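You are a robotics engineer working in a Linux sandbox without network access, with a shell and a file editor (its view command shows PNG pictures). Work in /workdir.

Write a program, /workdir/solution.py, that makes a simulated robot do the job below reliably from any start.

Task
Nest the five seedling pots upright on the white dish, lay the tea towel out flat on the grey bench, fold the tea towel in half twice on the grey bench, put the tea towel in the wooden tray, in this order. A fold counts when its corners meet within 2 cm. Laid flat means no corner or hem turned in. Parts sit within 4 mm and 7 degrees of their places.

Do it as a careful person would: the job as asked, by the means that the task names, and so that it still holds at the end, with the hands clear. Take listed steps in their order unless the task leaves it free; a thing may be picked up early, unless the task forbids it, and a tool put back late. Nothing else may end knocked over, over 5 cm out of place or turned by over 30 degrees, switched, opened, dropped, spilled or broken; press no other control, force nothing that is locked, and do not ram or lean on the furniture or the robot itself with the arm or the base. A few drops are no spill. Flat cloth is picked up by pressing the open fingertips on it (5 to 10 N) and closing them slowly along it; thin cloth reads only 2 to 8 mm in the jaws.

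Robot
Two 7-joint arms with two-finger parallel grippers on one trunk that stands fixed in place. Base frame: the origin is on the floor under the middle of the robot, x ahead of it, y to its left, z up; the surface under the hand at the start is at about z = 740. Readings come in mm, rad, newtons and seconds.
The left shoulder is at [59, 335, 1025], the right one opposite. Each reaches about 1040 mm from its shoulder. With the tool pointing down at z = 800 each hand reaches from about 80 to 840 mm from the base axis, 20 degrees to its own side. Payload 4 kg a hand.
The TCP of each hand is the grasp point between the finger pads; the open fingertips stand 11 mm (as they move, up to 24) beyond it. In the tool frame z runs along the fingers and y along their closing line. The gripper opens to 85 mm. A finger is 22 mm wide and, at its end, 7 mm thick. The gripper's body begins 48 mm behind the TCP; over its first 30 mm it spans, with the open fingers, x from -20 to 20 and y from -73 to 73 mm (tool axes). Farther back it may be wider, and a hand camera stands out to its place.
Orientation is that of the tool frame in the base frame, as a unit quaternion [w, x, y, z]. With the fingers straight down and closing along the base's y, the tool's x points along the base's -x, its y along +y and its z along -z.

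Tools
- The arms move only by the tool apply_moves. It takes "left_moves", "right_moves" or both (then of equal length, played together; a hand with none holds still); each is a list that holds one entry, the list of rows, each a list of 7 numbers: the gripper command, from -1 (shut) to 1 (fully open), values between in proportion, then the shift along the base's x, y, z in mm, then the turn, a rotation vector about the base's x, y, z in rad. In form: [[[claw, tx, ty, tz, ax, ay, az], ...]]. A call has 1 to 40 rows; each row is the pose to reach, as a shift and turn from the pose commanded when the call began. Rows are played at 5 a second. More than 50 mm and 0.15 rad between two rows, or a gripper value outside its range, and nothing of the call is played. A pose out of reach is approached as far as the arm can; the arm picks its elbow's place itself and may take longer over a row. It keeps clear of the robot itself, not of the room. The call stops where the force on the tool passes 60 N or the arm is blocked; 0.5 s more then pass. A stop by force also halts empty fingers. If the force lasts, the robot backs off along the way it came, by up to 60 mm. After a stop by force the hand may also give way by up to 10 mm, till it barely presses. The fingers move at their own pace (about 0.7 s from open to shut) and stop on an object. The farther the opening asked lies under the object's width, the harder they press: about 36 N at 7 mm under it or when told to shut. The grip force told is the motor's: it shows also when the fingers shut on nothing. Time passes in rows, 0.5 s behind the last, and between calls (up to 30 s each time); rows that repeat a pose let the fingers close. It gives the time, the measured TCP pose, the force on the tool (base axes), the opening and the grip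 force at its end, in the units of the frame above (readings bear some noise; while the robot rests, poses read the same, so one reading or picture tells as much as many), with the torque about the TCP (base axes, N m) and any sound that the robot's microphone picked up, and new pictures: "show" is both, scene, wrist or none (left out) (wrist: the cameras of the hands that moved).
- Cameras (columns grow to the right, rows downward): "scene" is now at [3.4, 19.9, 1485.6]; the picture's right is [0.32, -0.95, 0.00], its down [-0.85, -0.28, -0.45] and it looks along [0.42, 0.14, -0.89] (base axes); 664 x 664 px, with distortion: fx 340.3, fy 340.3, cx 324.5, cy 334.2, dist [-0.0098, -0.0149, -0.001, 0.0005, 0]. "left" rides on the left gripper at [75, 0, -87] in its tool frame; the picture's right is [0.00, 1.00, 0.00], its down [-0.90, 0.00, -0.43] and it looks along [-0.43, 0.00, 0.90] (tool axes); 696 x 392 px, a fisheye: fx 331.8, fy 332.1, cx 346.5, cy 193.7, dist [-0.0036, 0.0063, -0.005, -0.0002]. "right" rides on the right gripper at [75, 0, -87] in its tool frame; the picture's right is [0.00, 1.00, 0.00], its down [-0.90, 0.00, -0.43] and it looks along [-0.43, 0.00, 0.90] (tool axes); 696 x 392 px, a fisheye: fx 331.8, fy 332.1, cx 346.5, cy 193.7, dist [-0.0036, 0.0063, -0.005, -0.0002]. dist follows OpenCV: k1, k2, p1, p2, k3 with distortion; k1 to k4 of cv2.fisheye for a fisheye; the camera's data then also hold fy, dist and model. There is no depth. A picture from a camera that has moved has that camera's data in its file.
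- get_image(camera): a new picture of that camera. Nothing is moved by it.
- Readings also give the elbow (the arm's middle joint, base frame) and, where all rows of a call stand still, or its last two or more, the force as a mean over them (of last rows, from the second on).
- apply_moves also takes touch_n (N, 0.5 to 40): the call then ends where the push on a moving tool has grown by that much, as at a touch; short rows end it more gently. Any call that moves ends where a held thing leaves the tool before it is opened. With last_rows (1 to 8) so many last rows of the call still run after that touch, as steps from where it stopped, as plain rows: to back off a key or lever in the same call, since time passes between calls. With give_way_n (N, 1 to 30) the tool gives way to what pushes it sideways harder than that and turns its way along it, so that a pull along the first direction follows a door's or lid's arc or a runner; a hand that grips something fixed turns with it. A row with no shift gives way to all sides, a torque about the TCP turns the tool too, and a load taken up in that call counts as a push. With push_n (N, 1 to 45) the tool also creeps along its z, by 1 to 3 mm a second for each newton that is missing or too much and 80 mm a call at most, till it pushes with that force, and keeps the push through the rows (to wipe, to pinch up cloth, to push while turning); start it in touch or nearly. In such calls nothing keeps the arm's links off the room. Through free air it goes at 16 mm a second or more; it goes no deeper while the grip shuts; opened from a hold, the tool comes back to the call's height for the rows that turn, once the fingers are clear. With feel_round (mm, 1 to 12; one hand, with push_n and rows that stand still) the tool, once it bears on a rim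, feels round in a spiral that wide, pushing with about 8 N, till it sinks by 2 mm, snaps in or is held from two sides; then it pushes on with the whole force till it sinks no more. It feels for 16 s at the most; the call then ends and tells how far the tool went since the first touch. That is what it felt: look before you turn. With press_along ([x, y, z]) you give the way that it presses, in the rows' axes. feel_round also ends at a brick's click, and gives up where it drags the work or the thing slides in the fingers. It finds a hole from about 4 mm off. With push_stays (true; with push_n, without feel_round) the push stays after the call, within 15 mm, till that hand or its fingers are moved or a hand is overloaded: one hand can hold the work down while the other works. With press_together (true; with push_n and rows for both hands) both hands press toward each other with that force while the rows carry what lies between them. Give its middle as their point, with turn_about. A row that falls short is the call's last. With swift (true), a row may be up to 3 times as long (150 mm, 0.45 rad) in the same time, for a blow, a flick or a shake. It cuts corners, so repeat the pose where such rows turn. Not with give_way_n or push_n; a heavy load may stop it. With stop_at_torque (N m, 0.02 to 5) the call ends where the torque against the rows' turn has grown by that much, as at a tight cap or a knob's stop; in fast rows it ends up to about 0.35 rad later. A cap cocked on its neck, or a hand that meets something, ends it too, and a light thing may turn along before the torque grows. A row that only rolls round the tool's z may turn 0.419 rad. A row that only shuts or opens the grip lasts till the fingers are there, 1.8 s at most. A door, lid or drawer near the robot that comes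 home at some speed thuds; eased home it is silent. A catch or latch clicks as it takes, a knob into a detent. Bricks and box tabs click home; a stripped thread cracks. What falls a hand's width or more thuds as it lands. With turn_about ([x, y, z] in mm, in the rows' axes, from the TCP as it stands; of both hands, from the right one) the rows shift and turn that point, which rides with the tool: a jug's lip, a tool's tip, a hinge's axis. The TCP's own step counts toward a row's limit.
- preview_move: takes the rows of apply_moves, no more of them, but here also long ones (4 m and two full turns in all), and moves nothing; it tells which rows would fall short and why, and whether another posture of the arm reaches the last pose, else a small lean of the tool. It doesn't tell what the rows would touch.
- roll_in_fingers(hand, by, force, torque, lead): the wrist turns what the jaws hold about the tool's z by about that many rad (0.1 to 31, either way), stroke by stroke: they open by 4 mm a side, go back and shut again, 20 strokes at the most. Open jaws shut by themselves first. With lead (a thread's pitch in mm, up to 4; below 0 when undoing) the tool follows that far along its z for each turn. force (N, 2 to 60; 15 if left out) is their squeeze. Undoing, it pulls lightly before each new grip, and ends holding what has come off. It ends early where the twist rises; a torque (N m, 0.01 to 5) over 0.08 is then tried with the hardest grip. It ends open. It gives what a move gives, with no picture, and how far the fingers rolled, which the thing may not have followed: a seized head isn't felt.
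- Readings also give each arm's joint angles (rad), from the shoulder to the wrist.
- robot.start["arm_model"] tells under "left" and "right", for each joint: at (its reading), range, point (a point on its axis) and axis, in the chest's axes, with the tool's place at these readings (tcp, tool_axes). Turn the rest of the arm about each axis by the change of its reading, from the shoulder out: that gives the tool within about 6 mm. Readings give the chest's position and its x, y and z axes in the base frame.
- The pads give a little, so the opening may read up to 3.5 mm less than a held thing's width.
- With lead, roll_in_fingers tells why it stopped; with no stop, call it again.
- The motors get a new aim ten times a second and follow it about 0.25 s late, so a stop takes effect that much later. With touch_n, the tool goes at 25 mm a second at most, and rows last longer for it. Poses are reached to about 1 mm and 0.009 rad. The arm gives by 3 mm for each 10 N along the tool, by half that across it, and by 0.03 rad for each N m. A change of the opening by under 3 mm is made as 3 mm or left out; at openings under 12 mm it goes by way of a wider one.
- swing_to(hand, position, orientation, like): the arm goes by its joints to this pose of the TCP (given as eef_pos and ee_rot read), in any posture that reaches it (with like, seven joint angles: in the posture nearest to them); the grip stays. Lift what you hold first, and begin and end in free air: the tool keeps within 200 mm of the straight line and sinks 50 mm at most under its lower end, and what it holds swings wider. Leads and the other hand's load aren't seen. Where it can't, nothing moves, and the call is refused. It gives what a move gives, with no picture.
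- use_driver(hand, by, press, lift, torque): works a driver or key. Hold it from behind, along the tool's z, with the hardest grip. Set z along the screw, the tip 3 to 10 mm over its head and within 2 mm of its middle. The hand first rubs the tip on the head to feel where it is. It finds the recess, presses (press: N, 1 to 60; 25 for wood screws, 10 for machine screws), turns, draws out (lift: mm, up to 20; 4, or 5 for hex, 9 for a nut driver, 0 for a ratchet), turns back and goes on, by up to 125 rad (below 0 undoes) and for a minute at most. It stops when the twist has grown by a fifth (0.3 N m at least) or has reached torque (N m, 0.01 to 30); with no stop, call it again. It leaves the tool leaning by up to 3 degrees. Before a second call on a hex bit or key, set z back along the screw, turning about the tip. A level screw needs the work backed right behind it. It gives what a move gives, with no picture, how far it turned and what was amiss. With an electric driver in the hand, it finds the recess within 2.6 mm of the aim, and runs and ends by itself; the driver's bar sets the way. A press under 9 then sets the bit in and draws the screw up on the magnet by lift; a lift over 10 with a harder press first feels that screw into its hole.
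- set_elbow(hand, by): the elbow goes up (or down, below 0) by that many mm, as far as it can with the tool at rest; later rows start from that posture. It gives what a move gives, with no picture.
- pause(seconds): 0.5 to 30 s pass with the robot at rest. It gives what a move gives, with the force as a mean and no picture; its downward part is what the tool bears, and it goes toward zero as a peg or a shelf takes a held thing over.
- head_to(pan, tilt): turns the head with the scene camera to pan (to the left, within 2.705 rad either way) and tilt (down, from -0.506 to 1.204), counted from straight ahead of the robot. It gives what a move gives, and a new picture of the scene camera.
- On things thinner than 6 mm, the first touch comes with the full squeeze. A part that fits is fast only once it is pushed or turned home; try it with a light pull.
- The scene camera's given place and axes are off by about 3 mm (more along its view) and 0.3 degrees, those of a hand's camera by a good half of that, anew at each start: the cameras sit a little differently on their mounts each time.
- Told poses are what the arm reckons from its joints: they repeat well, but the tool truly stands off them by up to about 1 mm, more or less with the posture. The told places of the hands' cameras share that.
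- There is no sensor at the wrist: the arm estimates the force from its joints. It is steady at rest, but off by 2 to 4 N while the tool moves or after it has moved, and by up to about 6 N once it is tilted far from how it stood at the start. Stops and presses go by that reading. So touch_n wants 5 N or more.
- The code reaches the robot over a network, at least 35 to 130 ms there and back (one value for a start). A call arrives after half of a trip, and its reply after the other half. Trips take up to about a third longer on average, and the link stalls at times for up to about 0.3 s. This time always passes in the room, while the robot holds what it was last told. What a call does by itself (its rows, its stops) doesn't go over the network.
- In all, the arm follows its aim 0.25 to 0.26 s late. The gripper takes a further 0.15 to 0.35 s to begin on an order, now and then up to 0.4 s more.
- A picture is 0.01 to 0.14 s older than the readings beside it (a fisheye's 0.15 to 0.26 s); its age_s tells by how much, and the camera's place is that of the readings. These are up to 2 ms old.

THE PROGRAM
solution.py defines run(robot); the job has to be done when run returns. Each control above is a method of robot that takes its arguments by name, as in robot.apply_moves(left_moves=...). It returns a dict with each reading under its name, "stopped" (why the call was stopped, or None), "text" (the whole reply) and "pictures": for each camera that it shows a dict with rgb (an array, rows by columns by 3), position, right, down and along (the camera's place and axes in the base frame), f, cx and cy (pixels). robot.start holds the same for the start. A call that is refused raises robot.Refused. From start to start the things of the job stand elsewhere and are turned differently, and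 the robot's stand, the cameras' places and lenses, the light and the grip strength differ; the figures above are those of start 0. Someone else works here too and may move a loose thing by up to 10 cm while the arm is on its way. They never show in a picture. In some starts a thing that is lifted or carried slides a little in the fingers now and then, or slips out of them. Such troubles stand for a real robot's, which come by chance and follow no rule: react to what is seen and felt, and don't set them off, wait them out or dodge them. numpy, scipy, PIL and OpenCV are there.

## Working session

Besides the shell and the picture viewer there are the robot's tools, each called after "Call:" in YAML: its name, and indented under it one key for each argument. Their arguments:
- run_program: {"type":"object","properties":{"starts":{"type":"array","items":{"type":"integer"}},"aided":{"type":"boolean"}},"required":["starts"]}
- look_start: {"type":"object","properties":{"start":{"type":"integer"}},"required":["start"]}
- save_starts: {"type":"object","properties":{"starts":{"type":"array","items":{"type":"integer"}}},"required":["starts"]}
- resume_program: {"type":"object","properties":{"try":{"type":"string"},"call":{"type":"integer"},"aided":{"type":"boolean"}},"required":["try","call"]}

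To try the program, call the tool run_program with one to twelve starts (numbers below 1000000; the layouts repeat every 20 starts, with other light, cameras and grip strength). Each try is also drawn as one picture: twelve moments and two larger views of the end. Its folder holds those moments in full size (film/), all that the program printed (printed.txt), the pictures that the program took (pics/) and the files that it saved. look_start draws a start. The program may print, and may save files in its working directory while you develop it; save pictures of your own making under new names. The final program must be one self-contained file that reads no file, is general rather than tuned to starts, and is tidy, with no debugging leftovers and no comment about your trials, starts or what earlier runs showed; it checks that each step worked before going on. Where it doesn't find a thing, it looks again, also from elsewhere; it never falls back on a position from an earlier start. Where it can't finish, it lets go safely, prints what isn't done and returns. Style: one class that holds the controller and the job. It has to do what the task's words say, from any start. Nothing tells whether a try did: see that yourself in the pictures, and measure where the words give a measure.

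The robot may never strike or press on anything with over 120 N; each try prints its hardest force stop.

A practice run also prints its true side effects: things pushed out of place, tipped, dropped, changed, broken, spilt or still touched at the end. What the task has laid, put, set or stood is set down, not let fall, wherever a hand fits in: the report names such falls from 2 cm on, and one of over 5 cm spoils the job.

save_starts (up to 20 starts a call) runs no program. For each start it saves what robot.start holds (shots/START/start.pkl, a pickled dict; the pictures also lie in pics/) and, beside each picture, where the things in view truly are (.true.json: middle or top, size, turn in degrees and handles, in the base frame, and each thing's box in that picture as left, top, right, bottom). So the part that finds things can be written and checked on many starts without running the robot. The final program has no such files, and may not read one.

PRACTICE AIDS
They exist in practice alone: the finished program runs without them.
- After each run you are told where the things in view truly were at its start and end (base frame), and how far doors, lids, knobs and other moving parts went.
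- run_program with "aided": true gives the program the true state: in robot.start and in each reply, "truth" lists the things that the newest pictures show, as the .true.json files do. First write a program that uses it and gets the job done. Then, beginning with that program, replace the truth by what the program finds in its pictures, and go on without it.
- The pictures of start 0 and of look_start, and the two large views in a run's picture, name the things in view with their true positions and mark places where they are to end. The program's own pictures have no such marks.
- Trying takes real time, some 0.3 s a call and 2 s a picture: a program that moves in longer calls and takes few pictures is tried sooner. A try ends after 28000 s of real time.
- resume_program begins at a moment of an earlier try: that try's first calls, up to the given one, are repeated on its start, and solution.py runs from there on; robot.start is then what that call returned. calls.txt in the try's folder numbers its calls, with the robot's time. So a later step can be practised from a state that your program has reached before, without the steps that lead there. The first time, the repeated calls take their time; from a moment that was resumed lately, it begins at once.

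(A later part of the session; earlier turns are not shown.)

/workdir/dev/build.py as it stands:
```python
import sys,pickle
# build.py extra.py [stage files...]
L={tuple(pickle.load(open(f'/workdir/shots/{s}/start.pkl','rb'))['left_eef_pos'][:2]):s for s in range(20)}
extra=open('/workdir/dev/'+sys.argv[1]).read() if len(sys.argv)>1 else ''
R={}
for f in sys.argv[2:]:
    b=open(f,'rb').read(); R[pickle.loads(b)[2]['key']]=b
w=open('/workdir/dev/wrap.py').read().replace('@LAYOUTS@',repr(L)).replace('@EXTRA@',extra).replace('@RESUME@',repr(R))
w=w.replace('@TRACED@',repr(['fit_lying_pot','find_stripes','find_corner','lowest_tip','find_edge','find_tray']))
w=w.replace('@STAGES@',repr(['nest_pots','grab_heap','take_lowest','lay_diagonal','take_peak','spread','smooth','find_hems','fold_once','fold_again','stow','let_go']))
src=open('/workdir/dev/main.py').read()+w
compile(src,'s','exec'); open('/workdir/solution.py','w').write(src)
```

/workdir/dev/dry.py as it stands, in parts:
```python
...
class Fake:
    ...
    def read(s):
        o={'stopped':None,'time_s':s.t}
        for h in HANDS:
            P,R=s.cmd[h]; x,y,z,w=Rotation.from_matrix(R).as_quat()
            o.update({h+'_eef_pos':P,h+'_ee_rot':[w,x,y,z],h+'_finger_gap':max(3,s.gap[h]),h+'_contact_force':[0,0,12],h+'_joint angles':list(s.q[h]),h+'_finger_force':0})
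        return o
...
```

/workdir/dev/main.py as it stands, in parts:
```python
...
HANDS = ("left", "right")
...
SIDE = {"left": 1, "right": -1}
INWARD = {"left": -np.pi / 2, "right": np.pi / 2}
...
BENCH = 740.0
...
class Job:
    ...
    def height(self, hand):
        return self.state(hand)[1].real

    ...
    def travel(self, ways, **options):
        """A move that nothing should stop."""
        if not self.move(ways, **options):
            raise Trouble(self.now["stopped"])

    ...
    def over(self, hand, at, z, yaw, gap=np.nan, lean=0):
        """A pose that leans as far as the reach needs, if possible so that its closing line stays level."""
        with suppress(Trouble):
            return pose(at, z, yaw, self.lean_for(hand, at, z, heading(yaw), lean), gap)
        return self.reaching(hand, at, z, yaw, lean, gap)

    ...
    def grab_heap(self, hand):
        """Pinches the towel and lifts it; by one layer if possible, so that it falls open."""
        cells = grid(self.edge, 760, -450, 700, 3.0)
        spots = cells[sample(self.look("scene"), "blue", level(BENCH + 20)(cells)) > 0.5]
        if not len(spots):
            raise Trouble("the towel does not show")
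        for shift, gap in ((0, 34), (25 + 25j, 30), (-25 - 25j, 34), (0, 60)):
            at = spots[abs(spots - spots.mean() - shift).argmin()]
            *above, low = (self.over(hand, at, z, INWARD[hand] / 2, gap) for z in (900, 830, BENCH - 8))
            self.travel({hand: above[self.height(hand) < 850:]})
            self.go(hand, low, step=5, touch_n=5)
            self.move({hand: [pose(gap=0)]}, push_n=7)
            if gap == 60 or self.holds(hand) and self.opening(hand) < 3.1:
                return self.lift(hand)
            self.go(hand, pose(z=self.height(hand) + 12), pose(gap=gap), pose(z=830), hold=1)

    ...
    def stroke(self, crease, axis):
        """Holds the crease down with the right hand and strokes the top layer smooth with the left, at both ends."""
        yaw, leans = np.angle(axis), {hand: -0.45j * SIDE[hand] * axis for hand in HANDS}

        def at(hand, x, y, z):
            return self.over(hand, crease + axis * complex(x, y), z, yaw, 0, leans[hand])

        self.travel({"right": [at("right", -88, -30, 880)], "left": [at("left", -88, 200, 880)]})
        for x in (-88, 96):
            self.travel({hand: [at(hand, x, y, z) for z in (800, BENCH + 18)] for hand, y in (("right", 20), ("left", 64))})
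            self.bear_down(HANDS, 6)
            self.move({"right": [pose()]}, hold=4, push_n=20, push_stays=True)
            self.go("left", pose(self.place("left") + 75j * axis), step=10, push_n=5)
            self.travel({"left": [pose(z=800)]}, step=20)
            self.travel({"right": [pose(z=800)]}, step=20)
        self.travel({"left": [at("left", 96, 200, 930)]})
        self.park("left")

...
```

```bash
cd /workdir; python - <<'E'
s=open('dev/main.py').read()
s=s.replace('''            *above, low = (self.over(hand, at, z, INWARD[hand] / 2, gap) for z in (900, 830, BENCH - 8))
            self.travel({hand: above[self.height(hand) < 850:]})
''','''            *above, low = (self.over(hand, at, z, INWARD[hand] / 2, gap)
                           for z in (min(self.height(hand), 930), 830, BENCH - 8))
            self.travel({hand: above})
''')
open('dev/main.py','w').write(s)
E
python dev/build.py x15.py; python dev/dry.py x15.py 8 19 0 2 3 4 9 10 12 13 14 17 1 2>&1 | grep -v " -[0-9]" | head -120
```

```text
8 time 321
19 time 320
    ('leave_line', 980, 'clash back/camera') 12.14
    ('leave_line', 982, 'clash back/camera') 1.08
    ('enter_line', 973, 'left short') 4.9
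    ('stow', 1068, 'clash back/camera') 2.74
    ('stow', 1069, 'clash back/camera') 5.07
0 time 318
    ('survey_quarter', 92, 'left short') 13.15
    ('park', 491, 'left short') 142.83
    ('swing_to', 51, 'swing left') 1
2 time 323
3 time 324
    ('survey_quarter', 92, 'left short') 7.48
    ('park', 491, 'left short') 142.83
    ('swing_to', 51, 'swing left') 1
4 time 320
    ('leave_line', 980, 'clash back/camera') 7.11
9 time 318
10 time 322
12 time 322
13 time 320
    ('survey_quarter', 92, 'left short') 5.85
    ('park', 491, 'left short') 142.83
    ('swing_to', 51, 'swing left') 1
14 time 320
    ('fold_again', 1003, 'clash fore/fore') 8.41
    ('fold_again', 1005, 'clash fore/fore') 0.91
    ('leave_line', 980, 'clash back/camera') 3.3
17 time 321
1 time 322
```

```bash
cd /workdir; python - <<'E'
s=open('dev/main.py').read()
s=s.replace('''{hand: -0.45j * SIDE[hand] * axis for hand in HANDS}

        def at''','''{"left": (-0.2 - 0.42j) * axis, "right": 0.45j * axis}

        def at''')
open('dev/main.py','w').write(s)
E
python dev/build.py x15.py; python dev/dry.py x15.py 8 19 0 2 3 4 9 10 12 13 14 17 1 2>&1 | grep -v " -[0-9]" | head -120;  python dev/dry.py x15.py 0 19 8 | grep -E "time|survey_quarter|stroke"
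```

```text
8 time 321
19 time 320
    ('leave_line', 980, 'clash back/camera') 12.14
    ('leave_line', 982, 'clash back/camera') 1.08
    ('enter_line', 973, 'left short') 4.9
    ('stow', 1068, 'clash back/camera') 2.74
    ('stow', 1069, 'clash back/camera') 5.07
0 time 318
2 time 323
3 time 324
4 time 320
    ('leave_line', 980, 'clash back/camera') 7.11
9 time 318
10 time 322
12 time 323
13 time 320
14 time 320
    ('fold_again', 1003, 'clash fore/fore') 8.41
    ('fold_again', 1005, 'clash fore/fore') 0.91
    ('leave_line', 980, 'clash back/camera') 3.3
17 time 321
1 time 322
0 time 318
    ('survey_quarter', 92, 'clash fingers/fingers') -7.55
19 time 320
    ('survey_quarter', 92, 'clash fingers/fingers') -7.44
8 time 321
    ('survey_quarter', 92, 'clash fingers/fingers') -7.59
```

Call:
run_program:
  starts: [140,141,142,143,144,148,149,150,152,153,154,157]
  aided: true

```text
start 140: the program ran to its end; ended at 840 s after 417 calls; force stops 1, the hardest at 60 N; side effects: none; picture: runs/027_start140/film.png
truly, at the start (base frame, mm): white dish middle [507.0, 508.0, 746.0], turned -81.0 degrees; seedling pot middle [267.0, 610.0, 768.0], turned -66.0 degrees; seedling pot middle [284.0, 511.0, 768.0], turned -86.0 degrees; seedling pot middle [355.0, 600.0, 768.0], turned -85.0 degrees; seedling pot middle [400.0, 497.0, 768.0], turned -69.0 degrees; seedling pot middle [490.0, 595.0, 768.0], turned -90.0 degrees; tea towel middle [448.0, 157.0, 766.0], its own corners [[466.0, 305.0, 741.0], [388.0, 157.0, 743.0], [527.0, 68.0, 741.0], [435.0, 153.0, 816.0]], 20% lying open; grey bench top [580.0, 180.0, 740.0], turned 90.0 degrees; linen tray top [392.0, -193.0, 746.0], turned -81.0 degrees; wooden tray middle [392.0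, -193.0, 755.0], turned -81.0 degrees
truly, at the end (base frame, mm): white dish middle [507.0, 508.0, 746.0], turned -81.0 degrees; seedling pot middle [357.0, 534.0, 768.0], turned -66.0 degrees; seedling pot middle [330.0, 484.0, 768.0], turned -134.0 degrees; seedling pot middle [396.0, 577.0, 768.0], turned -57.0 degrees; seedling pot middle [401.0, 497.0, 768.0], turned -69.0 degrees; seedling pot middle [490.0, 595.0, 768.0], turned -90.0 degrees; tea towel middle [337.0, 103.0, 744.0], its own corners [[455.0, 182.0, 741.0], [448.0, 187.0, 751.0], [427.0, 223.0, 744.0], [430.0, 211.0, 752.0]], 28% lying open; grey bench top [580.0, 180.0, 740.0], turned 90.0 degrees; linen tray top [392.0, -193.0, 746.0], turned -81.0 degrees
Starting the towel again: stopped in row 2 (left hand): the force on the tool passed its limit at 60 N (the readings are from after the stop); the commanded pose is now the measured one
Starting the towel again: bad second fold
   job.work()
    ~~~~~~~~^^
  File "solution.py", line 1122, in work
    self.handle_towel()
    ~~~~~~~~~~~~~~~~~^^
  File "solution.py", line 1115, in handle_towel
    self.let_go()
    ~~~~~~~~~~~^^
  File "solution.py", line 1251, in let_go
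    raise RuntimeError("enough")
RuntimeError: enough

start 141: the program ran to its end; ended at 683 s after 331 calls; force stops 0; side effects: none; picture: runs/027_start141/film.png
truly, at the start (base frame, mm): white dish middle [506.0, 419.0, 746.0], turned -80.0 degrees; seedling pot middle [268.0, 535.0, 768.0], turned -103.0 degrees; seedling pot middle [279.0, 438.0, 768.0], turned -97.0 degrees; seedling pot middle [387.0, 573.0, 768.0], turned -80.0 degrees; seedling pot middle [391.0, 477.0, 768.0], turned -77.0 degrees; seedling pot middle [492.0, 543.0, 768.0], turned -118.0 degrees; tea towel middle [448.0, 107.0, 766.0], its own corners [[466.0, 255.0, 741.0], [388.0, 106.0, 743.0], [527.0, 17.0, 741.0], [435.0, 102.0, 816.0]], 20% lying open; grey bench top [580.0, 130.0, 740.0], turned 90.0 degrees; linen tray top [488.0, -188.0, 746.0], turned -71.0 degrees; wooden tray middle [488.0, -188.0, 755.0], turned -71.0 degrees; yellow t-shirt middle [808.0, 24.0, 772.0], its own corners (two of the hem, then the upper outer ends) [[729.0, 20.0, 741.0], [801.0, 28.0, 741.0], [857.0, -74.0, 741.0], [753.0, 101.0, 741.0]], the middle of its top edge [892.0, 2.0, 745.0], 20% lying open
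truly, at the end (base frame, mm): white dish middle [506.0, 419.0, 746.0], turned -80.0 degrees; seedling pot middle [268.0, 535.0, 768.0], turned -103.0 degrees; seedling pot middle [277.0, 442.0, 768.0], turned -98.0 degrees; seedling pot middle [387.0, 573.0, 768.0], turned -80.0 degrees; seedling pot middle [391.0, 477.0, 768.0], turned -77.0 degrees; seedling pot middle [492.0, 543.0, 768.0], turned -118.0 degrees; tea towel middle [446.0, 176.0, 741.0], its own corners [[696.0, 1.0, 741.0], [201.0, 8.0, 742.0], [195.0, 349.0, 741.0], [666.0, 310.0, 741.0]], 98% lying open; grey bench top [580.0, 130.0, 740.0], turned 90.0 degrees; linen tray top [488.0, -188.0, 746.0], turned -71.0 degrees
Starting the towel again: bad second fold
Starting the towel again: the towel does not lie flat
   job.work()
    ~~~~~~~~^^
  File "solution.py", line 1122, in work
    self.handle_towel()
    ~~~~~~~~~~~~~~~~~^^
  File "solution.py", line 1115, in handle_towel
    self.let_go()
    ~~~~~~~~~~~^^
  File "solution.py", line 1251, in let_go
    raise RuntimeError("enough")
RuntimeError: enough

start 142: the program ran to its end; ended at 840 s after 392 calls; force stops 0; side effects: none; picture: runs/027_start142/film.png
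truly, at the start (base frame, mm): white dish middle [516.0, 462.0, 746.0], turned -72.0 degrees; seedling pot middle [278.0, 589.0, 768.0], turned -87.0 degrees; seedling pot middle [291.0, 503.0, 768.0], turned -110.0 degrees; seedling pot middle [407.0, 607.0, 768.0], turned -84.0 degrees; seedling pot middle [382.0, 470.0, 768.0], turned -76.0 degrees; seedling pot middle [490.0, 595.0, 768.0], turned -90.0 degrees; tea towel middle [448.0, 157.0, 766.0], its own corners [[466.0, 305.0, 741.0], [388.0, 156.0, 743.0], [527.0, 67.0, 741.0], [435.0, 152.0, 816.0]], 20% lying open; grey bench top [580.0, 180.0, 740.0], turned 90.0 degrees; linen tray top [477.0, -170.0, 746.0], turned -72.0 degrees; wooden tray middle [477.0, -170.0, 755.0], turned -72.0 degrees
truly, at the end (base frame, mm): white dish middle [516.0, 462.0, 746.0], turned -72.0 degrees; seedling pot middle [278.0, 589.0, 768.0], turned -87.0 degrees; seedling pot middle [315.0, 522.0, 768.0], turned -101.0 degrees; seedling pot middle [407.0, 607.0, 768.0], turned -84.0 degrees; seedling pot middle [382.0, 470.0, 768.0], turned -76.0 degrees; seedling pot middle [490.0, 595.0, 768.0], turned -90.0 degrees; tea towel middle [456.0, 199.0, 742.0], its own corners [[695.0, 373.0, 741.0], [296.0, 357.0, 753.0], [309.0, 31.0, 743.0], [697.0, 34.0, 741.0]], 89% lying open; grey bench top [580.0, 180.0, 740.0], turned 90.0 degrees; linen tray top [477.0, -170.0, 746.0], turned -72.0 degrees
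Starting the towel again: the towel slipped out
Starting the towel again: the towel slipped out
Starting the towel again: a corner of the towel does not show
   job.work()
    ~~~~~~~~^^
  File "solution.py", line 1122, in work
    self.handle_towel()
    ~~~~~~~~~~~~~~~~~^^
  File "solution.py", line 1115, in handle_towel
    self.let_go()
    ~~~~~~~~~~~^^
  File "solution.py", line 1251, in let_go
    raise RuntimeError("enough")
RuntimeError: enough

start 143: the program ran to its end; ended at 737 s after 365 calls; force stops 0; side effects: none; picture: runs/027_start143/film.png
truly, at the start (base frame, mm): white dish middle [514.0, 488.0, 746.0], turned -100.0 degrees; seedling pot middle [300.0, 631.0, 768.0], turned -81.0 degrees; seedling pot middle [278.0, 513.0, 768.0], turned -97.0 degrees; seedling pot middle [401.0, 613.0, 768.0], turned -110.0 degrees; seedling pot middle [380.0, 501.0, 768.0], turned -79.0 degrees; seedling pot middle [483.0, 583.0, 768.0], turned -88.0 degrees; tea towel middle [448.0, 157.0, 766.0], its own corners [[466.0, 305.0, 741.0], [388.0, 157.0, 743.0], [527.0, 68.0, 741.0], [435.0, 153.0, 816.0]], 20% lying open; grey bench top [580.0, 180.0, 740.0], turned 90.0 degrees; linen tray top [470.0, -206.0, 746.0], turned -68.0 degrees; wooden tray middle [470.0, -206.0, 755.0], turned -68.0 degrees
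truly, at the end (base frame, mm): white dish middle [514.0, 488.0, 746.0], turned -100.0 degrees; seedling pot middle [300.0, 631.0, 768.0], turned -81.0 degrees; seedling pot middle [288.0, 531.0, 768.0], turned -75.0 degrees; seedling pot middle [401.0, 613.0, 768.0], turned -110.0 degrees; seedling pot middle [380.0, 501.0, 768.0], turned -79.0 degrees; seedling pot middle [483.0, 583.0, 768.0], turned -88.0 degrees; tea towel middle [371.0, 50.0, 745.0], its own corners [[433.0, 174.0, 742.0], [432.0, 166.0, 741.0], [449.0, 180.0, 756.0], [435.0, 157.0, 745.0]], 27% lying open; grey bench top [580.0, 180.0, 740.0], turned 90.0 degrees; linen tray top [470.0, -206.0, 746.0], turned -68.0 degrees
Starting the towel again: the towel slipped out
Starting the towel again: the towel does not lie flat
Starting the towel again: a pose is out of reach
   job.work()
    ~~~~~~~~^^
  File "solution.py", line 1122, in work
    self.handle_towel()
    ~~~~~~~~~~~~~~~~~^^
  File "solution.py", line 1115, in handle_towel
    self.let_go()
    ~~~~~~~~~~~^^
  File "solution.py", line 1251, in let_go
    raise RuntimeError("enough")
RuntimeError: enough

start 144: the program ran to its end; ended at 1091 s after 563 calls; force stops 0; side effects: none; picture: runs/027_start144/film.png
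truly, at the start (base frame, mm): white dish middle [510.0, 474.0, 746.0], turned -116.0 degrees; seedling pot middle [275.0, 618.0, 768.0], turned -79.0 degrees; seedling pot middle [281.0, 508.0, 768.0], turned -96.0 degrees; seedling pot middle [380.0, 598.0, 768.0], turned -64.0 degrees; seedling pot middle [407.0, 503.0, 768.0], turned -88.0 degrees; seedling pot middle [480.0, 590.0, 768.0], turned -127.0 degrees; tea towel middle [448.0, 157.0, 766.0], its own corners [[466.0, 305.0, 741.0], [388.0, 157.0, 743.0], [527.0, 68.0, 741.0], [435.0, 153.0, 816.0]], 20% lying open; grey bench top [580.0, 180.0, 740.0], turned 90.0 degrees; linen tray top [414.0, -221.0, 746.0], turned -112.0 degrees; wooden tray middle [414.0, -221.0, 755.0], turned -112.0 degrees
truly, at the end (base frame, mm): white dish middle [510.0, 474.0, 746.0], turned -116.0 degrees; seedling pot middle [275.0, 618.0, 768.0], turned -79.0 degrees; seedling pot middle [294.0, 531.0, 768.0], turned -104.0 degrees; seedling pot middle [380.0, 598.0, 768.0], turned -64.0 degrees; seedling pot middle [407.0, 503.0, 768.0], turned -88.0 degrees; seedling pot middle [480.0, 590.0, 768.0], turned -127.0 degrees; tea towel middle [424.0, -187.0, 751.0], its own corners [[554.0, -158.0, 750.0], [555.0, -155.0, 773.0], [565.0, -165.0, 751.0], [554.0, -159.0, 747.0]], 25% lying open; grey bench top [580.0, 180.0, 740.0], turned 90.0 degrees; linen tray top [414.0, -221.0, 746.0], turned -112.0 degrees; wooden tray middle [414.0, -221.0, 755.0], turned -112.0 degrees
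Starting the towel again: the towel slipped out
Starting the towel again: the towel does not lie flat
Starting the towel again: the towel slipped out
Starting the towel again: the towel slipped out
Starting the towel again: done
   job.work()
    ~~~~~~~~^^
  File "solution.py", line 1122, in work
    self.handle_towel()
    ~~~~~~~~~~~~~~~~~^^
  File "solution.py", line 1115, in handle_towel
    self.let_go()
    ~~~~~~~~~~~^^
  File "solution.py", line 1251, in let_go
    raise RuntimeError("enough")
RuntimeError: enough

start 148: the program ran to its end; ended at 803 s after 395 calls; force stops 0; side effects: none; picture: runs/027_start148/film.png
truly, at the start (base frame, mm): white dish middle [498.0, 548.0, 746.0], turned -69.0 degrees; seedling pot middle [262.0, 690.0, 768.0], turned -88.0 degrees; seedling pot middle [289.0, 597.0, 768.0], turned -92.0 degrees; seedling pot middle [373.0, 691.0, 768.0], turned -118.0 degrees; seedling pot middle [387.0, 593.0, 768.0], turned -86.0 degrees; seedling pot middle [487.0, 679.0, 768.0], turned -88.0 degrees; tea towel middle [448.0, 257.0, 766.0], its own corners [[466.0, 405.0, 741.0], [388.0, 257.0, 743.0], [527.0, 168.0, 741.0], [435.0, 253.0, 816.0]], 20% lying open; grey bench top [580.0, 280.0, 740.0], turned 90.0 degrees; linen tray top [422.0, -31.0, 746.0], turned -75.0 degrees; wooden tray middle [422.0, -31.0, 755.0], turned -75.0 degrees
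truly, at the end (base frame, mm): white dish middle [498.0, 548.0, 746.0], turned -69.0 degrees; seedling pot middle [262.0, 690.0, 768.0], turned -88.0 degrees; seedling pot middle [289.0, 597.0, 768.0], turned -92.0 degrees; seedling pot middle [373.0, 691.0, 768.0], turned -118.0 degrees; seedling pot middle [387.0, 593.0, 768.0], turned -86.0 degrees; seedling pot middle [487.0, 679.0, 768.0], turned -88.0 degrees; tea towel middle [356.0, 240.0, 744.0], its own corners [[415.0, 361.0, 741.0], [429.0, 345.0, 751.0], [469.0, 340.0, 741.0], [464.0, 343.0, 741.0]], 27% lying open; grey bench top [580.0, 280.0, 740.0], turned 90.0 degrees; linen tray top [422.0, -31.0, 746.0], turned -75.0 degrees
Starting the towel again: the towel does not lie flat
Starting the towel again: the towel slipped out
Starting the towel again: bad second fold
   job.work()
    ~~~~~~~~^^
  File "solution.py", line 1122, in work
    self.handle_towel()
    ~~~~~~~~~~~~~~~~~^^
  File "solution.py", line 1115, in handle_towel
    self.let_go()
    ~~~~~~~~~~~^^
  File "solution.py", line 1251, in let_go
    raise RuntimeError("enough")
RuntimeError: enough

start 149: the program ran to its end; ended at 967 s after 498 calls; force stops 0; side effects: none; picture: runs/027_start149/film.png
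truly, at the start (base frame, mm): white dish middle [508.0, 472.0, 746.0], turned -96.0 degrees; seedling pot middle [272.0, 582.0, 768.0], turned -109.0 degrees; seedling pot middle [290.0, 500.0, 768.0], turned -90.0 degrees; seedling pot middle [376.0, 601.0, 768.0], turned -86.0 degrees; seedling pot middle [377.0, 475.0, 768.0], turned -80.0 degrees; seedling pot middle [480.0, 599.0, 768.0], turned -95.0 degrees; tea towel middle [448.0, 157.0, 766.0], its own corners [[466.0, 305.0, 741.0], [388.0, 157.0, 743.0], [527.0, 68.0, 741.0], [435.0, 153.0, 816.0]], 20% lying open; grey bench top [580.0, 180.0, 740.0], turned 90.0 degrees; linen tray top [414.0, -227.0, 746.0], turned -103.0 degrees; wooden tray middle [414.0, -227.0, 755.0], turned -103.0 degrees
truly, at the end (base frame, mm): white dish middle [508.0, 472.0, 746.0], turned -96.0 degrees; seedling pot middle [272.0, 582.0, 768.0], turned -109.0 degrees; seedling pot middle [319.0, 520.0, 768.0], turned -89.0 degrees; seedling pot middle [376.0, 601.0, 768.0], turned -86.0 degrees; seedling pot middle [377.0, 475.0, 768.0], turned -80.0 degrees; seedling pot middle [480.0, 599.0, 768.0], turned -95.0 degrees; tea towel middle [458.0, 49.0, 745.0], its own corners [[579.0, 129.0, 745.0], [577.0, 120.0, 747.0], [584.0, 116.0, 741.0], [583.0, 122.0, 744.0]], 25% lying open; grey bench top [580.0, 180.0, 740.0], turned 90.0 degrees; linen tray top [414.0, -232.0, 746.0], turned -102.0 degrees; wooden tray middle [414.0, -232.0, 755.0], turned -102.0 degrees
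Starting the towel again: the towel does not lie flat
Starting the towel again: the towel does not lie flat
Starting the towel again: a pose is out of reach
   job.work()
    ~~~~~~~~^^
  File "solution.py", line 1122, in work
    self.handle_towel()
    ~~~~~~~~~~~~~~~~~^^
  File "solution.py", line 1115, in handle_towel
    self.let_go()
    ~~~~~~~~~~~^^
  File "solution.py", line 1251, in let_go
    raise RuntimeError("enough")
RuntimeError: enough

start 150: the program ran to its end; ended at 947 s after 489 calls; force stops 0; side effects: none; picture: runs/027_start150/film.png
truly, at the start (base frame, mm): white dish middle [512.0, 497.0, 746.0], turned -107.0 degrees; seedling pot middle [297.0, 580.0, 768.0], turned -74.0 degrees; seedling pot middle [281.0, 494.0, 768.0], turned -89.0 degrees; seedling pot middle [401.0, 599.0, 768.0], turned -96.0 degrees; seedling pot middle [391.0, 511.0, 768.0], turned -80.0 degrees; seedling pot middle [490.0, 595.0, 768.0], turned -90.0 degrees; tea towel middle [448.0, 157.0, 766.0], its own corners [[466.0, 305.0, 741.0], [388.0, 157.0, 743.0], [527.0, 68.0, 741.0], [435.0, 153.0, 816.0]], 20% lying open; grey bench top [580.0, 180.0, 740.0], turned 90.0 degrees; linen tray top [407.0, -212.0, 746.0], turned -87.0 degrees; wooden tray middle [407.0, -212.0, 755.0], turned -87.0 degrees
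truly, at the end (base frame, mm): white dish middle [512.0, 497.0, 746.0], turned -107.0 degrees; seedling pot middle [297.0, 580.0, 768.0], turned -74.0 degrees; seedling pot middle [305.0, 525.0, 764.0], turned -46.0 degrees; seedling pot middle [401.0, 599.0, 768.0], turned -96.0 degrees; seedling pot middle [391.0, 511.0, 768.0], turned -80.0 degrees; seedling pot middle [490.0, 595.0, 768.0], turned -90.0 degrees; tea towel middle [397.0, -195.0, 751.0], its own corners [[517.0, -105.0, 747.0], [498.0, -98.0, 750.0], [498.0, -98.0, 752.0], [501.0, -106.0, 753.0]], 25% lying open; grey bench top [580.0, 180.0, 740.0], turned 90.0 degrees; linen tray top [405.0, -216.0, 746.0], turned -86.0 degrees; wooden tray middle [405.0, -216.0, 755.0], turned -86.0 degrees
Starting the towel again: done
Starting the towel again: done
   job.work()
    ~~~~~~~~^^
  File "solution.py", line 1122, in work
    self.handle_towel()
    ~~~~~~~~~~~~~~~~~^^
  File "solution.py", line 1115, in handle_towel
    self.let_go()
    ~~~~~~~~~~~^^
  File "solution.py", line 1251, in let_go
    raise RuntimeError("enough")
RuntimeError: enough

start 152: the program ran to its end; ended at 785 s after 384 calls; force stops 0; side effects: none; picture: runs/027_start152/film.png
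truly, at the start (base frame, mm): white dish middle [508.0, 472.0, 746.0], turned -90.0 degrees; seedling pot middle [308.0, 633.0, 768.0], turned -78.0 degrees; seedling pot middle [280.0, 522.0, 768.0], turned -65.0 degrees; seedling pot middle [401.0, 580.0, 768.0], turned -93.0 degrees; seedling pot middle [406.0, 486.0, 768.0], turned -83.0 degrees; seedling pot middle [492.0, 583.0, 768.0], turned -102.0 degrees; tea towel middle [448.0, 157.0, 766.0], its own corners [[466.0, 305.0, 741.0], [388.0, 156.0, 743.0], [527.0, 67.0, 741.0], [435.0, 152.0, 816.0]], 20% lying open; grey bench top [580.0, 180.0, 740.0], turned 90.0 degrees; linen tray top [489.0, -127.0, 746.0], turned -79.0 degrees; wooden tray middle [489.0, -127.0, 755.0], turned -79.0 degrees
truly, at the end (base frame, mm): white dish middle [508.0, 472.0, 746.0], turned -90.0 degrees; seedling pot middle [308.0, 633.0, 768.0], turned -78.0 degrees; seedling pot middle [285.0, 532.0, 768.0], turned -50.0 degrees; seedling pot middle [434.0, 540.0, 768.0], turned -96.0 degrees; seedling pot middle [406.0, 486.0, 768.0], turned -83.0 degrees; seedling pot middle [492.0, 583.0, 768.0], turned -102.0 degrees; tea towel middle [451.0, 222.0, 742.0], its own corners [[696.0, 49.0, 741.0], [203.0, 65.0, 741.0], [219.0, 400.0, 748.0], [694.0, 394.0, 741.0]], 97% lying open; grey bench top [580.0, 180.0, 740.0], turned 90.0 degrees; linen tray top [489.0, -127.0, 746.0], turned -79.0 degrees
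Starting the towel again: done
Starting the towel again: a corner of the towel does not show
   job.work()
    ~~~~~~~~^^
  File "solution.py", line 1122, in work
    self.handle_towel()
    ~~~~~~~~~~~~~~~~~^^
  File "solution.py", line 1115, in handle_towel
    self.let_go()
    ~~~~~~~~~~~^^
  File "solution.py", line 1251, in let_go
    raise RuntimeError("enough")
RuntimeError: enough

start 153: the program ran to its end; ended at 964 s after 470 calls; force stops 0; side effects: none; picture: runs/027_start153/film.png
truly, at the start (base frame, mm): white dish middle [506.0, 463.0, 746.0], turned -71.0 degrees; seedling pot middle [268.0, 621.0, 768.0], turned -99.0 degrees; seedling pot middle [285.0, 520.0, 768.0], turned -97.0 degrees; seedling pot middle [380.0, 618.0, 768.0], turned -111.0 degrees; seedling pot middle [387.0, 501.0, 768.0], turned -69.0 degrees; seedling pot middle [483.0, 596.0, 768.0], turned -84.0 degrees; tea towel middle [448.0, 157.0, 766.0], its own corners [[466.0, 305.0, 741.0], [388.0, 157.0, 743.0], [527.0, 68.0, 741.0], [435.0, 153.0, 816.0]], 20% lying open; grey bench top [580.0, 180.0, 740.0], turned 90.0 degrees; linen tray top [454.0, -137.0, 746.0], turned -74.0 degrees; wooden tray middle [454.0, -137.0, 755.0], turned -74.0 degrees
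truly, at the end (base frame, mm): white dish middle [506.0, 463.0, 746.0], turned -71.0 degrees; seedling pot middle [268.0, 621.0, 768.0], turned -99.0 degrees; seedling pot middle [290.0, 529.0, 768.0], turned -83.0 degrees; seedling pot middle [380.0, 618.0, 768.0], turned -111.0 degrees; seedling pot middle [387.0, 501.0, 768.0], turned -69.0 degrees; seedling pot middle [483.0, 596.0, 768.0], turned -84.0 degrees; tea towel middle [450.0, -113.0, 751.0], its own corners [[543.0, 3.0, 751.0], [543.0, -6.0, 751.0], [532.0, 0.0, 757.0], [540.0, -18.0, 759.0]], 26% lying open; grey bench top [580.0, 180.0, 740.0], turned 90.0 degrees; linen tray top [455.0, -138.0, 746.0], turned -74.0 degrees
Starting the towel again: done
Starting the towel again: done
   job.work()
    ~~~~~~~~^^
  File "solution.py", line 1122, in work
    self.handle_towel()
    ~~~~~~~~~~~~~~~~~^^
  File "solution.py", line 1115, in handle_towel
    self.let_go()
    ~~~~~~~~~~~^^
  File "solution.py", line 1251, in let_go
    raise RuntimeError("enough")
RuntimeError: enough

start 154: the program ran to its end; ended at 747 s after 379 calls; force stops 0; side effects: none; picture: runs/027_start154/film.png
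truly, at the start (base frame, mm): white dish middle [504.0, 429.0, 746.0], turned -94.0 degrees; seedling pot middle [267.0, 541.0, 768.0], turned -121.0 degrees; seedling pot middle [292.0, 450.0, 768.0], turned -83.0 degrees; seedling pot middle [394.0, 567.0, 768.0], turned -93.0 degrees; seedling pot middle [405.0, 480.0, 768.0], turned -63.0 degrees; seedling pot middle [490.0, 545.0, 768.0], turned -90.0 degrees; tea towel middle [448.0, 107.0, 766.0], its own corners [[466.0, 255.0, 741.0], [388.0, 106.0, 743.0], [527.0, 17.0, 741.0], [435.0, 102.0, 816.0]], 20% lying open; grey bench top [580.0, 130.0, 740.0], turned 90.0 degrees; linen tray top [415.0, -197.0, 746.0], turned -116.0 degrees; wooden tray middle [415.0, -197.0, 755.0], turned -116.0 degrees
truly, at the end (base frame, mm): white dish middle [504.0, 429.0, 746.0], turned -94.0 degrees; seedling pot middle [267.0, 541.0, 768.0], turned -121.0 degrees; seedling pot middle [342.0, 455.0, 768.0], turned -80.0 degrees; seedling pot middle [394.0, 567.0, 768.0], turned -93.0 degrees; seedling pot middle [405.0, 480.0, 768.0], turned -63.0 degrees; seedling pot middle [490.0, 545.0, 768.0], turned -90.0 degrees; tea towel middle [441.0, 200.0, 741.0], its own corners [[692.0, 29.0, 744.0], [195.0, 30.0, 746.0], [194.0, 373.0, 741.0], [623.0, 299.0, 754.0]], 98% lying open; grey bench top [580.0, 130.0, 740.0], turned 90.0 degrees; linen tray top [415.0, -197.0, 746.0], turned -116.0 degrees
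Starting the towel again: the towel slipped out
Starting the towel again: the towel does not lie flat
   job.work()
    ~~~~~~~~^^
  File "solution.py", line 1122, in work
    self.handle_towel()
    ~~~~~~~~~~~~~~~~~^^
  File "solution.py", line 1115, in handle_towel
    self.let_go()
    ~~~~~~~~~~~^^
  File "solution.py", line 1251, in let_go
    raise RuntimeError("enough")
RuntimeError: enough

start 157: the program ran to its end; ended at 826 s after 434 calls; force stops 0; side effects: none; picture: runs/027_start157/film.png
truly, at the start (base frame, mm): white dish middle [511.0, 481.0, 746.0], turned -95.0 degrees; seedling pot middle [271.0, 582.0, 768.0], turned -69.0 degrees; seedling pot middle [291.0, 492.0, 768.0], turned -88.0 degrees; seedling pot middle [398.0, 606.0, 768.0], turned -83.0 degrees; seedling pot middle [413.0, 498.0, 768.0], turned -93.0 degrees; seedling pot middle [491.0, 591.0, 768.0], turned -74.0 degrees; tea towel middle [448.0, 157.0, 766.0], its own corners [[466.0, 305.0, 741.0], [388.0, 156.0, 743.0], [527.0, 67.0, 741.0], [435.0, 152.0, 816.0]], 20% lying open; grey bench top [580.0, 180.0, 740.0], turned 90.0 degrees; linen tray top [408.0, -139.0, 746.0], turned -92.0 degrees; wooden tray middle [408.0, -139.0, 755.0], turned -92.0 degrees
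truly, at the end (base frame, mm): white dish middle [511.0, 481.0, 746.0], turned -95.0 degrees; seedling pot middle [271.0, 582.0, 768.0], turned -69.0 degrees; seedling pot middle [325.0, 508.0, 768.0], turned -99.0 degrees; seedling pot middle [398.0, 606.0, 768.0], turned -83.0 degrees; seedling pot middle [413.0, 498.0, 768.0], turned -93.0 degrees; seedling pot middle [491.0, 591.0, 768.0], turned -74.0 degrees; tea towel middle [445.0, 213.0, 741.0], its own corners [[693.0, 379.0, 743.0], [199.0, 388.0, 745.0], [196.0, 53.0, 741.0], [662.0, 55.0, 741.0]], 98% lying open; grey bench top [580.0, 180.0, 740.0], turned 90.0 degrees; linen tray top [408.0, -139.0, 746.0], turned -92.0 degrees
Starting the towel again: the towel slipped out
Starting the towel again: the towel does not hang open
Starting the towel again: the towel does not hang open
Starting the towel again: the towel does not lie flat
   job.work()
    ~~~~~~~~^^
  File "solution.py", line 1122, in work
    self.handle_towel()
    ~~~~~~~~~~~~~~~~~^^
  File "solution.py", line 1115, in handle_towel
    self.let_go()
    ~~~~~~~~~~~^^
  File "solution.py", line 1251, in let_go
    raise RuntimeError("enough")
RuntimeError: enough
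```

```bash
cd /workdir; for d in runs/027_*; do echo "#### $d"; grep -E "^(RES|HANG|== let_go|SHUT2)" $d/log.txt | sed 's/<run_path>.Trouble://; s/top (.*//' | cut -c1-170; done
```

```text
#### runs/027_start140
RES1 True (0.0-3.0j, 1.0-6.0j) 
SHUT2 80 4.4 4.4 moved (6.0-39.0j, 5.0-30.0j, 3.0+35.0j, 2.0+34.0j)
HANG lean 1.0 push 15.0 4.0 4.0 (10.0-30.0j, -2.0-48.0j, 2.0-69.0j) [799 778 753 756]
RES2 spread 25.5 (-1.0+18.0j, -9.0+24.0j, -6.0+19.0j) z [746 745 744 741] top moved 0.0+0.0j
== let_go  stopped in row 2 (left hand): the force on the tool passed its limit at 60 N (the readings are from after the stop); the commanded pose is now the measured one
RES1 False (1.0-6.0j, 1.0-7.0j) 
SHUT2 80 8.4 6.0 moved (-3.0-30.0j, -3.0-22.0j, -3.0+23.0j, -3.0+30.0j)
HANG lean 0.7 push 15.0 4.4 4.4 (1.0-7.0j, 21.0-35.0j, 28.0-46.0j) [764 741 772 774]
RES2 spread 51.6 (-2.0+19.0j, 14.0-22.0j, 20.0-27.0j) z [752 744 751 741] top moved 0.0+0.0j
RES2 stroke spread 49.6 (-2.0+12.0j, 15.0-26.0j, 22.0-31.0j) z [752 744 751 741] top moved 0.0+0.0j
== let_go  bad second fold
#### runs/027_start141
RES1 True (3.0-8.0j, 3.0-7.0j) 
SHUT2 80 8.4 4.8 moved (8.0-55.0j, 9.0-42.0j, -2.0+28.0j, -3.0+32.0j)
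HANG lean 1.0 push 9.0 4.4 4.4 (2.0-1.0j, 14.0-24.0j, 27.0-22.0j) [770 764 800 800]
RES2 spread 55.5 (2.0+5.0j, 15.0-43.0j, 22.0-47.0j) z [744 742 743 741] top moved 0.0+0.0j
RES2 stroke spread 64.4 (13.0-7.0j, 25.0-54.0j, 33.0-55.0j) z [742 742 743 741] top moved 0.0+0.0j
== let_go  bad second fold
== let_go  the towel does not lie flat
#### runs/027_start142
RES1 True (2.0-8.0j, 3.0-4.0j) 
SHUT2 80 5.6 6.8 moved (7.0-43.0j, 9.0-42.0j, 2.0+33.0j, 1.0+36.0j)
HANG lean 1.0 push 9.0 4.4 4.4 (1.0-18.0j, 0.0-27.0j, 8.0-43.0j) [779 757 761 757]
RES2 spread 20.6 (-4.0+20.0j, -7.0+12.0j, -3.0+12.0j) z [754 751 748 741] top moved 0.0+0.0j
RES2 stroke spread 14.3 (-3.0+13.0j, -4.0-0.0j, <-90.0) z [754 751 749 741] top moved 0.0+0.0j
== let_go  the towel slipped out
== let_go  the towel slipped out
== let_go  a corner of the towel does not show
#### runs/027_start143
== let_go  the towel slipped out
== let_go  the towel does not lie flat
RES1 True (2.0+2.0j, 17.0+18.0j) 
SHUT2 80 5.0 6.3 moved (4.0-36.0j, 4.0-35.0j, 0.0+36.0j, 0.0+36.0j)
HANG lean 0.7 push 9.0 4.3 4.3 (-10.0-31.0j, -8.0-35.0j, -7.0-43.0j) [767 774 755 756]
RES2 spread 27.6 (-23.0-15.0j, -18.0+2.0j, -22.0-6.0j) z [757 745 742 741] top moved 0.0+0.0j
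== let_go  a pose is out of reach
#### runs/027_start144
== let_go  the towel slipped out
== let_go  the towel does not lie flat
== let_go  the towel slipped out
== let_go  the towel slipped out
RES1 True (3.0-6.0j, 2.0-4.0j) 
SHUT2 80 4.0 4.4 moved (0.0-36.0j, -1.0-26.0j, -3.0+23.0j, -1.0+34.0j)
HANG lean 0.7 push 9.0 3.6 4.4 (-9.0+8.0j, -17.0-2.0j, -1.0-19.0j) [767 741 741 759]
RES2 spread 35.4 (-8.0+20.0j, -10.0+13.0j, 5.0-13.0j) z [743 746 741 745] top moved 0.0+0.0j
RES2 stroke spread 35.3 (-7.0+16.0j, -6.0+11.0j, 15.0-12.0j) z [744 744 741 745] top moved 0.0+0.0j
RES3 spread 26.3 (-3.0+17.0j, -3.0+15.0j, 11.0-5.0j) z [751 752 747 751] top moved 0.0+0.0j
RES3 square_up spread 14.1 (0.0-3.0j, 1.0-4.0j, 13.0-6.0j) z [773 750 747 751] top moved 0.0+0.0j
== let_go  done
#### runs/027_start148
== let_go  the towel does not lie flat
== let_go  the towel slipped out
RES1 True (2.0-3.0j, -1.0-6.0j) 
SHUT2 80 4.3 6.0 moved (-1.0-32.0j, -1.0-30.0j, 0.0+36.0j, 0.0+35.0j)
HANG lean 1.0 push 9.0 4.1 4.1 (-3.0-23.0j, 46.0-25.0j, 50.0-28.0j) [773 748 760 757]
RES2 spread 56.1 (-6.0+17.0j, 43.0-0.0j, 46.0-3.0j) z [749 741 742 741] top moved 0.0+0.0j
RES2 stroke spread 57.9 (-11.0+18.0j, 34.0-8.0j, 39.0-12.0j) z [751 741 741 741] top moved 0.0+0.0j
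== let_go  bad second fold
#### runs/027_start149
== let_go  the towel does not lie flat
== let_go  the towel does not lie flat
RES1 True (1.0-7.0j, 2.0-8.0j) 
SHUT2 80 6.5 4.0 moved (5.0-42.0j, 6.0-40.0j, 0.0+30.0j, 0.0+36.0j)
HANG lean 0.7 push 9.0 5.2 4.0 (-3.0-1.0j, 0.0-4.0j, 0.0-27.0j) [772 756 758 757]
RES2 spread 11.0 (1.0+8.0j, 1.0+4.0j, 2.0-3.0j) z [747 745 743 741] top moved 0.0+0.0j
== let_go  a pose is out of reach
#### runs/027_start150
RES1 True (4.0-6.0j, 0.0-6.0j) 
SHUT2 80 5.9 6.3 moved (6.0-38.0j, 7.0-39.0j, 2.0+34.0j, 1.0+36.0j)
HANG lean 1.0 push 15.0 4.4 3.7 (-2.0-12.0j, 17.0-12.0j, 24.0-28.0j) [772 755 755 753]
RES2 spread 23.7 (-0.0+15.0j, 18.0+11.0j, 21.0+10.0j) z [751 748 747 743] top moved 0.0+0.0j
RES2 stroke spread 20.6 (-3.0+14.0j, 12.0+8.0j, 15.0+5.0j) z [751 748 746 742] top moved 0.0+0.0j
RES3 spread 19.4 (-5.0+17.0j, 8.0+16.0j, 12.0+15.0j) z [757 754 752 750] top moved 0.0+0.0j
RES3 square_up spread 17.0 (-3.0+11.0j, 9.0+10.0j, 13.0+11.0j) z [757 754 751 750] top moved 0.0+0.0j
== let_go  done
RES1 False (2.0-5.0j, 3.0-4.0j) 
SHUT2 80 6.7 4.4 moved (6.0-39.0j, 8.0-39.0j, 2.0+32.0j, 2.0+37.0j)
HANG lean 0.7 push 15.0 3.7 4.1 (-2.0-8.0j, -4.0-32.0j, -1.0-51.0j) [773 757 750 753]
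RES2 spread 14.6 (-3.0+14.0j, -7.0+12.0j, -1.0+3.0j) z [748 746 743 741] top moved 0.0+0.0j
RES2 stroke spread 14.1 (-6.0+12.0j, -7.0+9.0j, 3.0+2.0j) z [749 746 744 741] top moved 0.0+0.0j
RES3 spread 21.1 (-2.0+13.0j, -2.0+12.0j, 15.0+1.0j) z [754 753 751 749] top moved 0.0+0.0j
RES3 square_up spread 20.2 (-2.0+8.0j, -2.0+8.0j, 16.0-0.0j) z [753 752 750 747] top moved 0.0+0.0j
== let_go  done
#### runs/027_start152
RES1 True (1.0-6.0j, 2.0-7.0j) 
SHUT2 80 10.0 4.0 moved (6.0-40.0j, 6.0-37.0j, 0.0+29.0j, 1.0+33.0j)
HANG lean 1.0 push 15.0 4.4 4.0 (4.0-8.0j, 7.0-52.0j, 9.0-65.0j) [776 768 781 779]
RES2 spread 22.4 (3.0+4.0j, 7.0-13.0j, 11.0-18.0j) z [745 743 741 741] top moved 0.0+0.0j
RES2 stroke spread 28.0 (6.0-4.0j, 9.0-20.0j, 13.0-25.0j) z [742 742 741 741] top moved 0.0+0.0j
RES3 spread 26.2 (-4.0+6.0j, 9.0-17.0j, 7.0+1.0j) z [752 748 749 747] top moved 0.0+0.0j
RES3 square_up spread 17.8 (-3.0+1.0j, 9.0-13.0j, 6.0-0.0j) z [763 748 749 747] top moved 0.0+0.0j
== let_go  done
== let_go  a corner of the towel does not show
#### runs/027_start153
RES1 True (-1.0-8.0j, 1.0-6.0j) 
SHUT2 80 4.3 4.7 moved (0.0-38.0j, -3.0-24.0j, 1.0+35.0j, 2.0+38.0j)
HANG lean 1.0 push 9.0 3.9 3.9 (-11.0-32.0j, 2.0-21.0j, 11.0-40.0j) [773 741 762 758]
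RES2 spread 44.0 (-19.0+37.0j, -2.0+3.0j, 3.0-2.0j) z [750 741 750 741] top moved 0.0+0.0j
RES2 stroke spread 43.6 (-27.0+30.0j, -4.0+3.0j, 3.0-2.0j) z [749 741 749 741] top moved 0.0+0.0j
RES3 spread 41.4 (-15.0+35.0j, 0.0-3.0j, 2.0+7.0j) z [757 747 754 747] top moved 0.0+0.0j
RES3 square_up spread 16.8 (-11.0+4.0j, 3.0-5.0j, 4.0+4.0j) z [756 748 754 748] top moved 0.0+0.0j
== let_go  done
RES1 False (2.0-10.0j, -1.0-12.0j) 
SHUT2 80 14.8 3.9 moved (1.0-30.0j, -1.0-26.0j, -6.0+23.0j, -6.0+27.0j)
HANG lean 0.7 push 9.0 3.9 3.9 (-3.0-9.0j, 1.0-18.0j, 11.0-22.0j) [770 741 761 757]
RES2 spread 29.7 (-5.0+24.0j, 1.0-2.0j, 7.0-3.0j) z [751 743 743 741] top moved 0.0+0.0j
RES2 stroke spread 33.8 (-9.0+18.0j, 10.0-7.0j, 15.0-6.0j) z [750 745 743 741] top moved 0.0+0.0j
RES3 spread 26.0 (-3.0+20.0j, 6.0+11.0j, 8.0+25.0j) z [758 756 749 749] top moved 0.0+0.0j
RES3 square_up spread 21.2 (-3.0+20.0j, 6.0+11.0j, 9.0+19.0j) z [759 757 751 751] top moved 0.0+0.0j
== let_go  done
#### runs/027_start154
RES1 True (0.0-8.0j, 2.0-9.0j) 
SHUT2 80 6.5 5.7 moved (9.0-38.0j, 11.0-39.0j, 2.0+34.0j, 2.0+36.0j)
HANG lean 1.0 push 15.0 3.9 3.1 (5.0+0.0j, -5.0-23.0j, -3.0-27.0j) [767 753 757 752]
RES2 spread 11.2 (8.0+8.0j, 4.0+5.0j, 6.0+1.0j) z [747 745 742 741] top moved 0.0+0.0j
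RES2 stroke spread 13.0 (1.0+13.0j, -1.0+9.0j, 1.0+6.0j) z [749 746 742 741] top moved 0.0+0.0j
== let_go  the towel slipped out
== let_go  the towel does not lie flat
#### runs/027_start157
== let_go  the towel slipped out
== let_go  the towel does not hang open
== let_go  the towel does not hang open
== let_go  the towel does not lie flat
```

```bash
cd /workdir; for d in runs/027_*; do echo "#### $d"; grep -B2 -E "^== let_go.*(slipped|reach|stopped)" $d/log.txt | sed -E 's/ F\[[^]]*\]//g; s/ J\[[^]]*\]//g' | grep -v "^--" | cut -c1-170; done
```

```text
#### runs/027_start140
411s/927 stroke_1040 | l 262.3+88.4j z745.6 gap 0.0 gf 21 
412s/931 stroke_1041 | l 261.2+93.3j z747.2 gap 0.0 gf 20 MISS 53 STOP stopped in row 2 (left hand): the force on the tool passed its limit at 60 N (the readings
== let_go <run_path>.Trouble: stopped in row 2 (left hand): the force on the tool passed its limit at 60 N (the readings are from after the stop); the commanded pose is n
#### runs/027_start141
#### runs/027_start142
393s/859 stow_1068 | l 576.3-147.9j z755.4 gap 0.0 gf 20 MISS 14 | r 393.7-217.0j z757.4 gap 8.0 gf 14 MISS 9 
395s/865 stow_1068 | l 588.4-184.6j z757.0 gap 0.0 gf 19 | r 406.4-243.5j z757.1 gap 8.0 gf 14 
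== let_go <run_path>.Trouble: the towel slipped out
468s/1006 take_lowest_760 | l 540.4-0.2j z1559.3 gap 0.8 gf 0 
469s/1008 take_lowest_763 | l 540.2+0.5j z1545.1 gap 0.8 gf 0 | r 498.2-26.4j z967.9 gap 2.0 gf 24 
== let_go <run_path>.Trouble: the towel slipped out
#### runs/027_start143
80s/145 take_lowest_760 | l 540.8-0.0j z1600.4 gap 0.0 gf 23 
81s/148 take_lowest_763 | l 539.2-0.1j z1585.1 gap 0.0 gf 24 | r 549.6+62.0j z957.3 gap 1.7 gf 29 
== let_go <run_path>.Trouble: the towel slipped out
718s/1659 stroke_1040 | l 297.0+47.4j z746.2 gap 0.0 gf 24 
720s/1664 stroke_1041 | l 287.8+68.3j z786.4 gap 0.0 gf 23 MISS 27 
== let_go <run_path>.Trouble: a pose is out of reach
#### runs/027_start144
47s/69 grab_heap_710 | l 457.4+187.4j z746.4 gap 2.0 gf 2 
50s/79 lift_716 | l 456.7+188.8j z1146.9 gap 0.0 gf 17 
== let_go <run_path>.Trouble: the towel slipped out
406s/911 hoist_723 | l 540.2+0.4j z1610.7 gap 0.0 gf 18 
406s/911 hoist_723 | l 540.2+0.4j z1610.7 gap 0.0 gf 18 
== let_go <run_path>.Trouble: the towel slipped out
590s/1335 take_lowest_760 | r 540.0-0.3j z1517.5 gap 2.0 gf 20 STOP stopped in row 16 (right hand): the force on the tool changed by as much as was asked; the
591s/1337 take_lowest_763 | r 539.7+0.0j z1503.7 gap 2.0 gf 21 | l 501.2+26.3j z950.8 gap 0.8 gf 21 
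== let_go <run_path>.Trouble: the towel slipped out
#### runs/027_start148
409s/921 lift_716 | l 437.5+305.8j z1149.9 gap 0.7 gf 0 
409s/921 lift_716 | l 437.5+305.8j z1149.9 gap 0.7 gf 0 
== let_go <run_path>.Trouble: the towel slipped out
#### runs/027_start149
948s/2197 stroke_1040 | l 368.5+67.4j z744.8 gap 0.0 gf 25 
949s/2201 stroke_1041 | l 370.2+90.6j z787.9 gap 0.0 gf 25 MISS 26 
== let_go <run_path>.Trouble: a pose is out of reach
#### runs/027_start150
#### runs/027_start152
#### runs/027_start153
#### runs/027_start154
427s/1019 stow_1068 | l 515.3-199.7j z772.7 gap 0.0 gf 27 MISS 14 | r 341.1-126.5j z773.8 gap 3.1 gf 34 MISS 10 
430s/1031 stow_1068 | l 484.1-272.6j z757.1 gap 0.0 gf 26 | r 311.2-188.1j z757.0 gap 3.1 gf 34 
== let_go <run_path>.Trouble: the towel slipped out
#### runs/027_start157
180s/363 lift_716 | l 460.3+270.5j z1150.6 gap 0.0 gf 29 
180s/363 lift_716 | l 460.3+270.5j z1150.6 gap 0.0 gf 29 
== let_go <run_path>.Trouble: the towel slipped out
```

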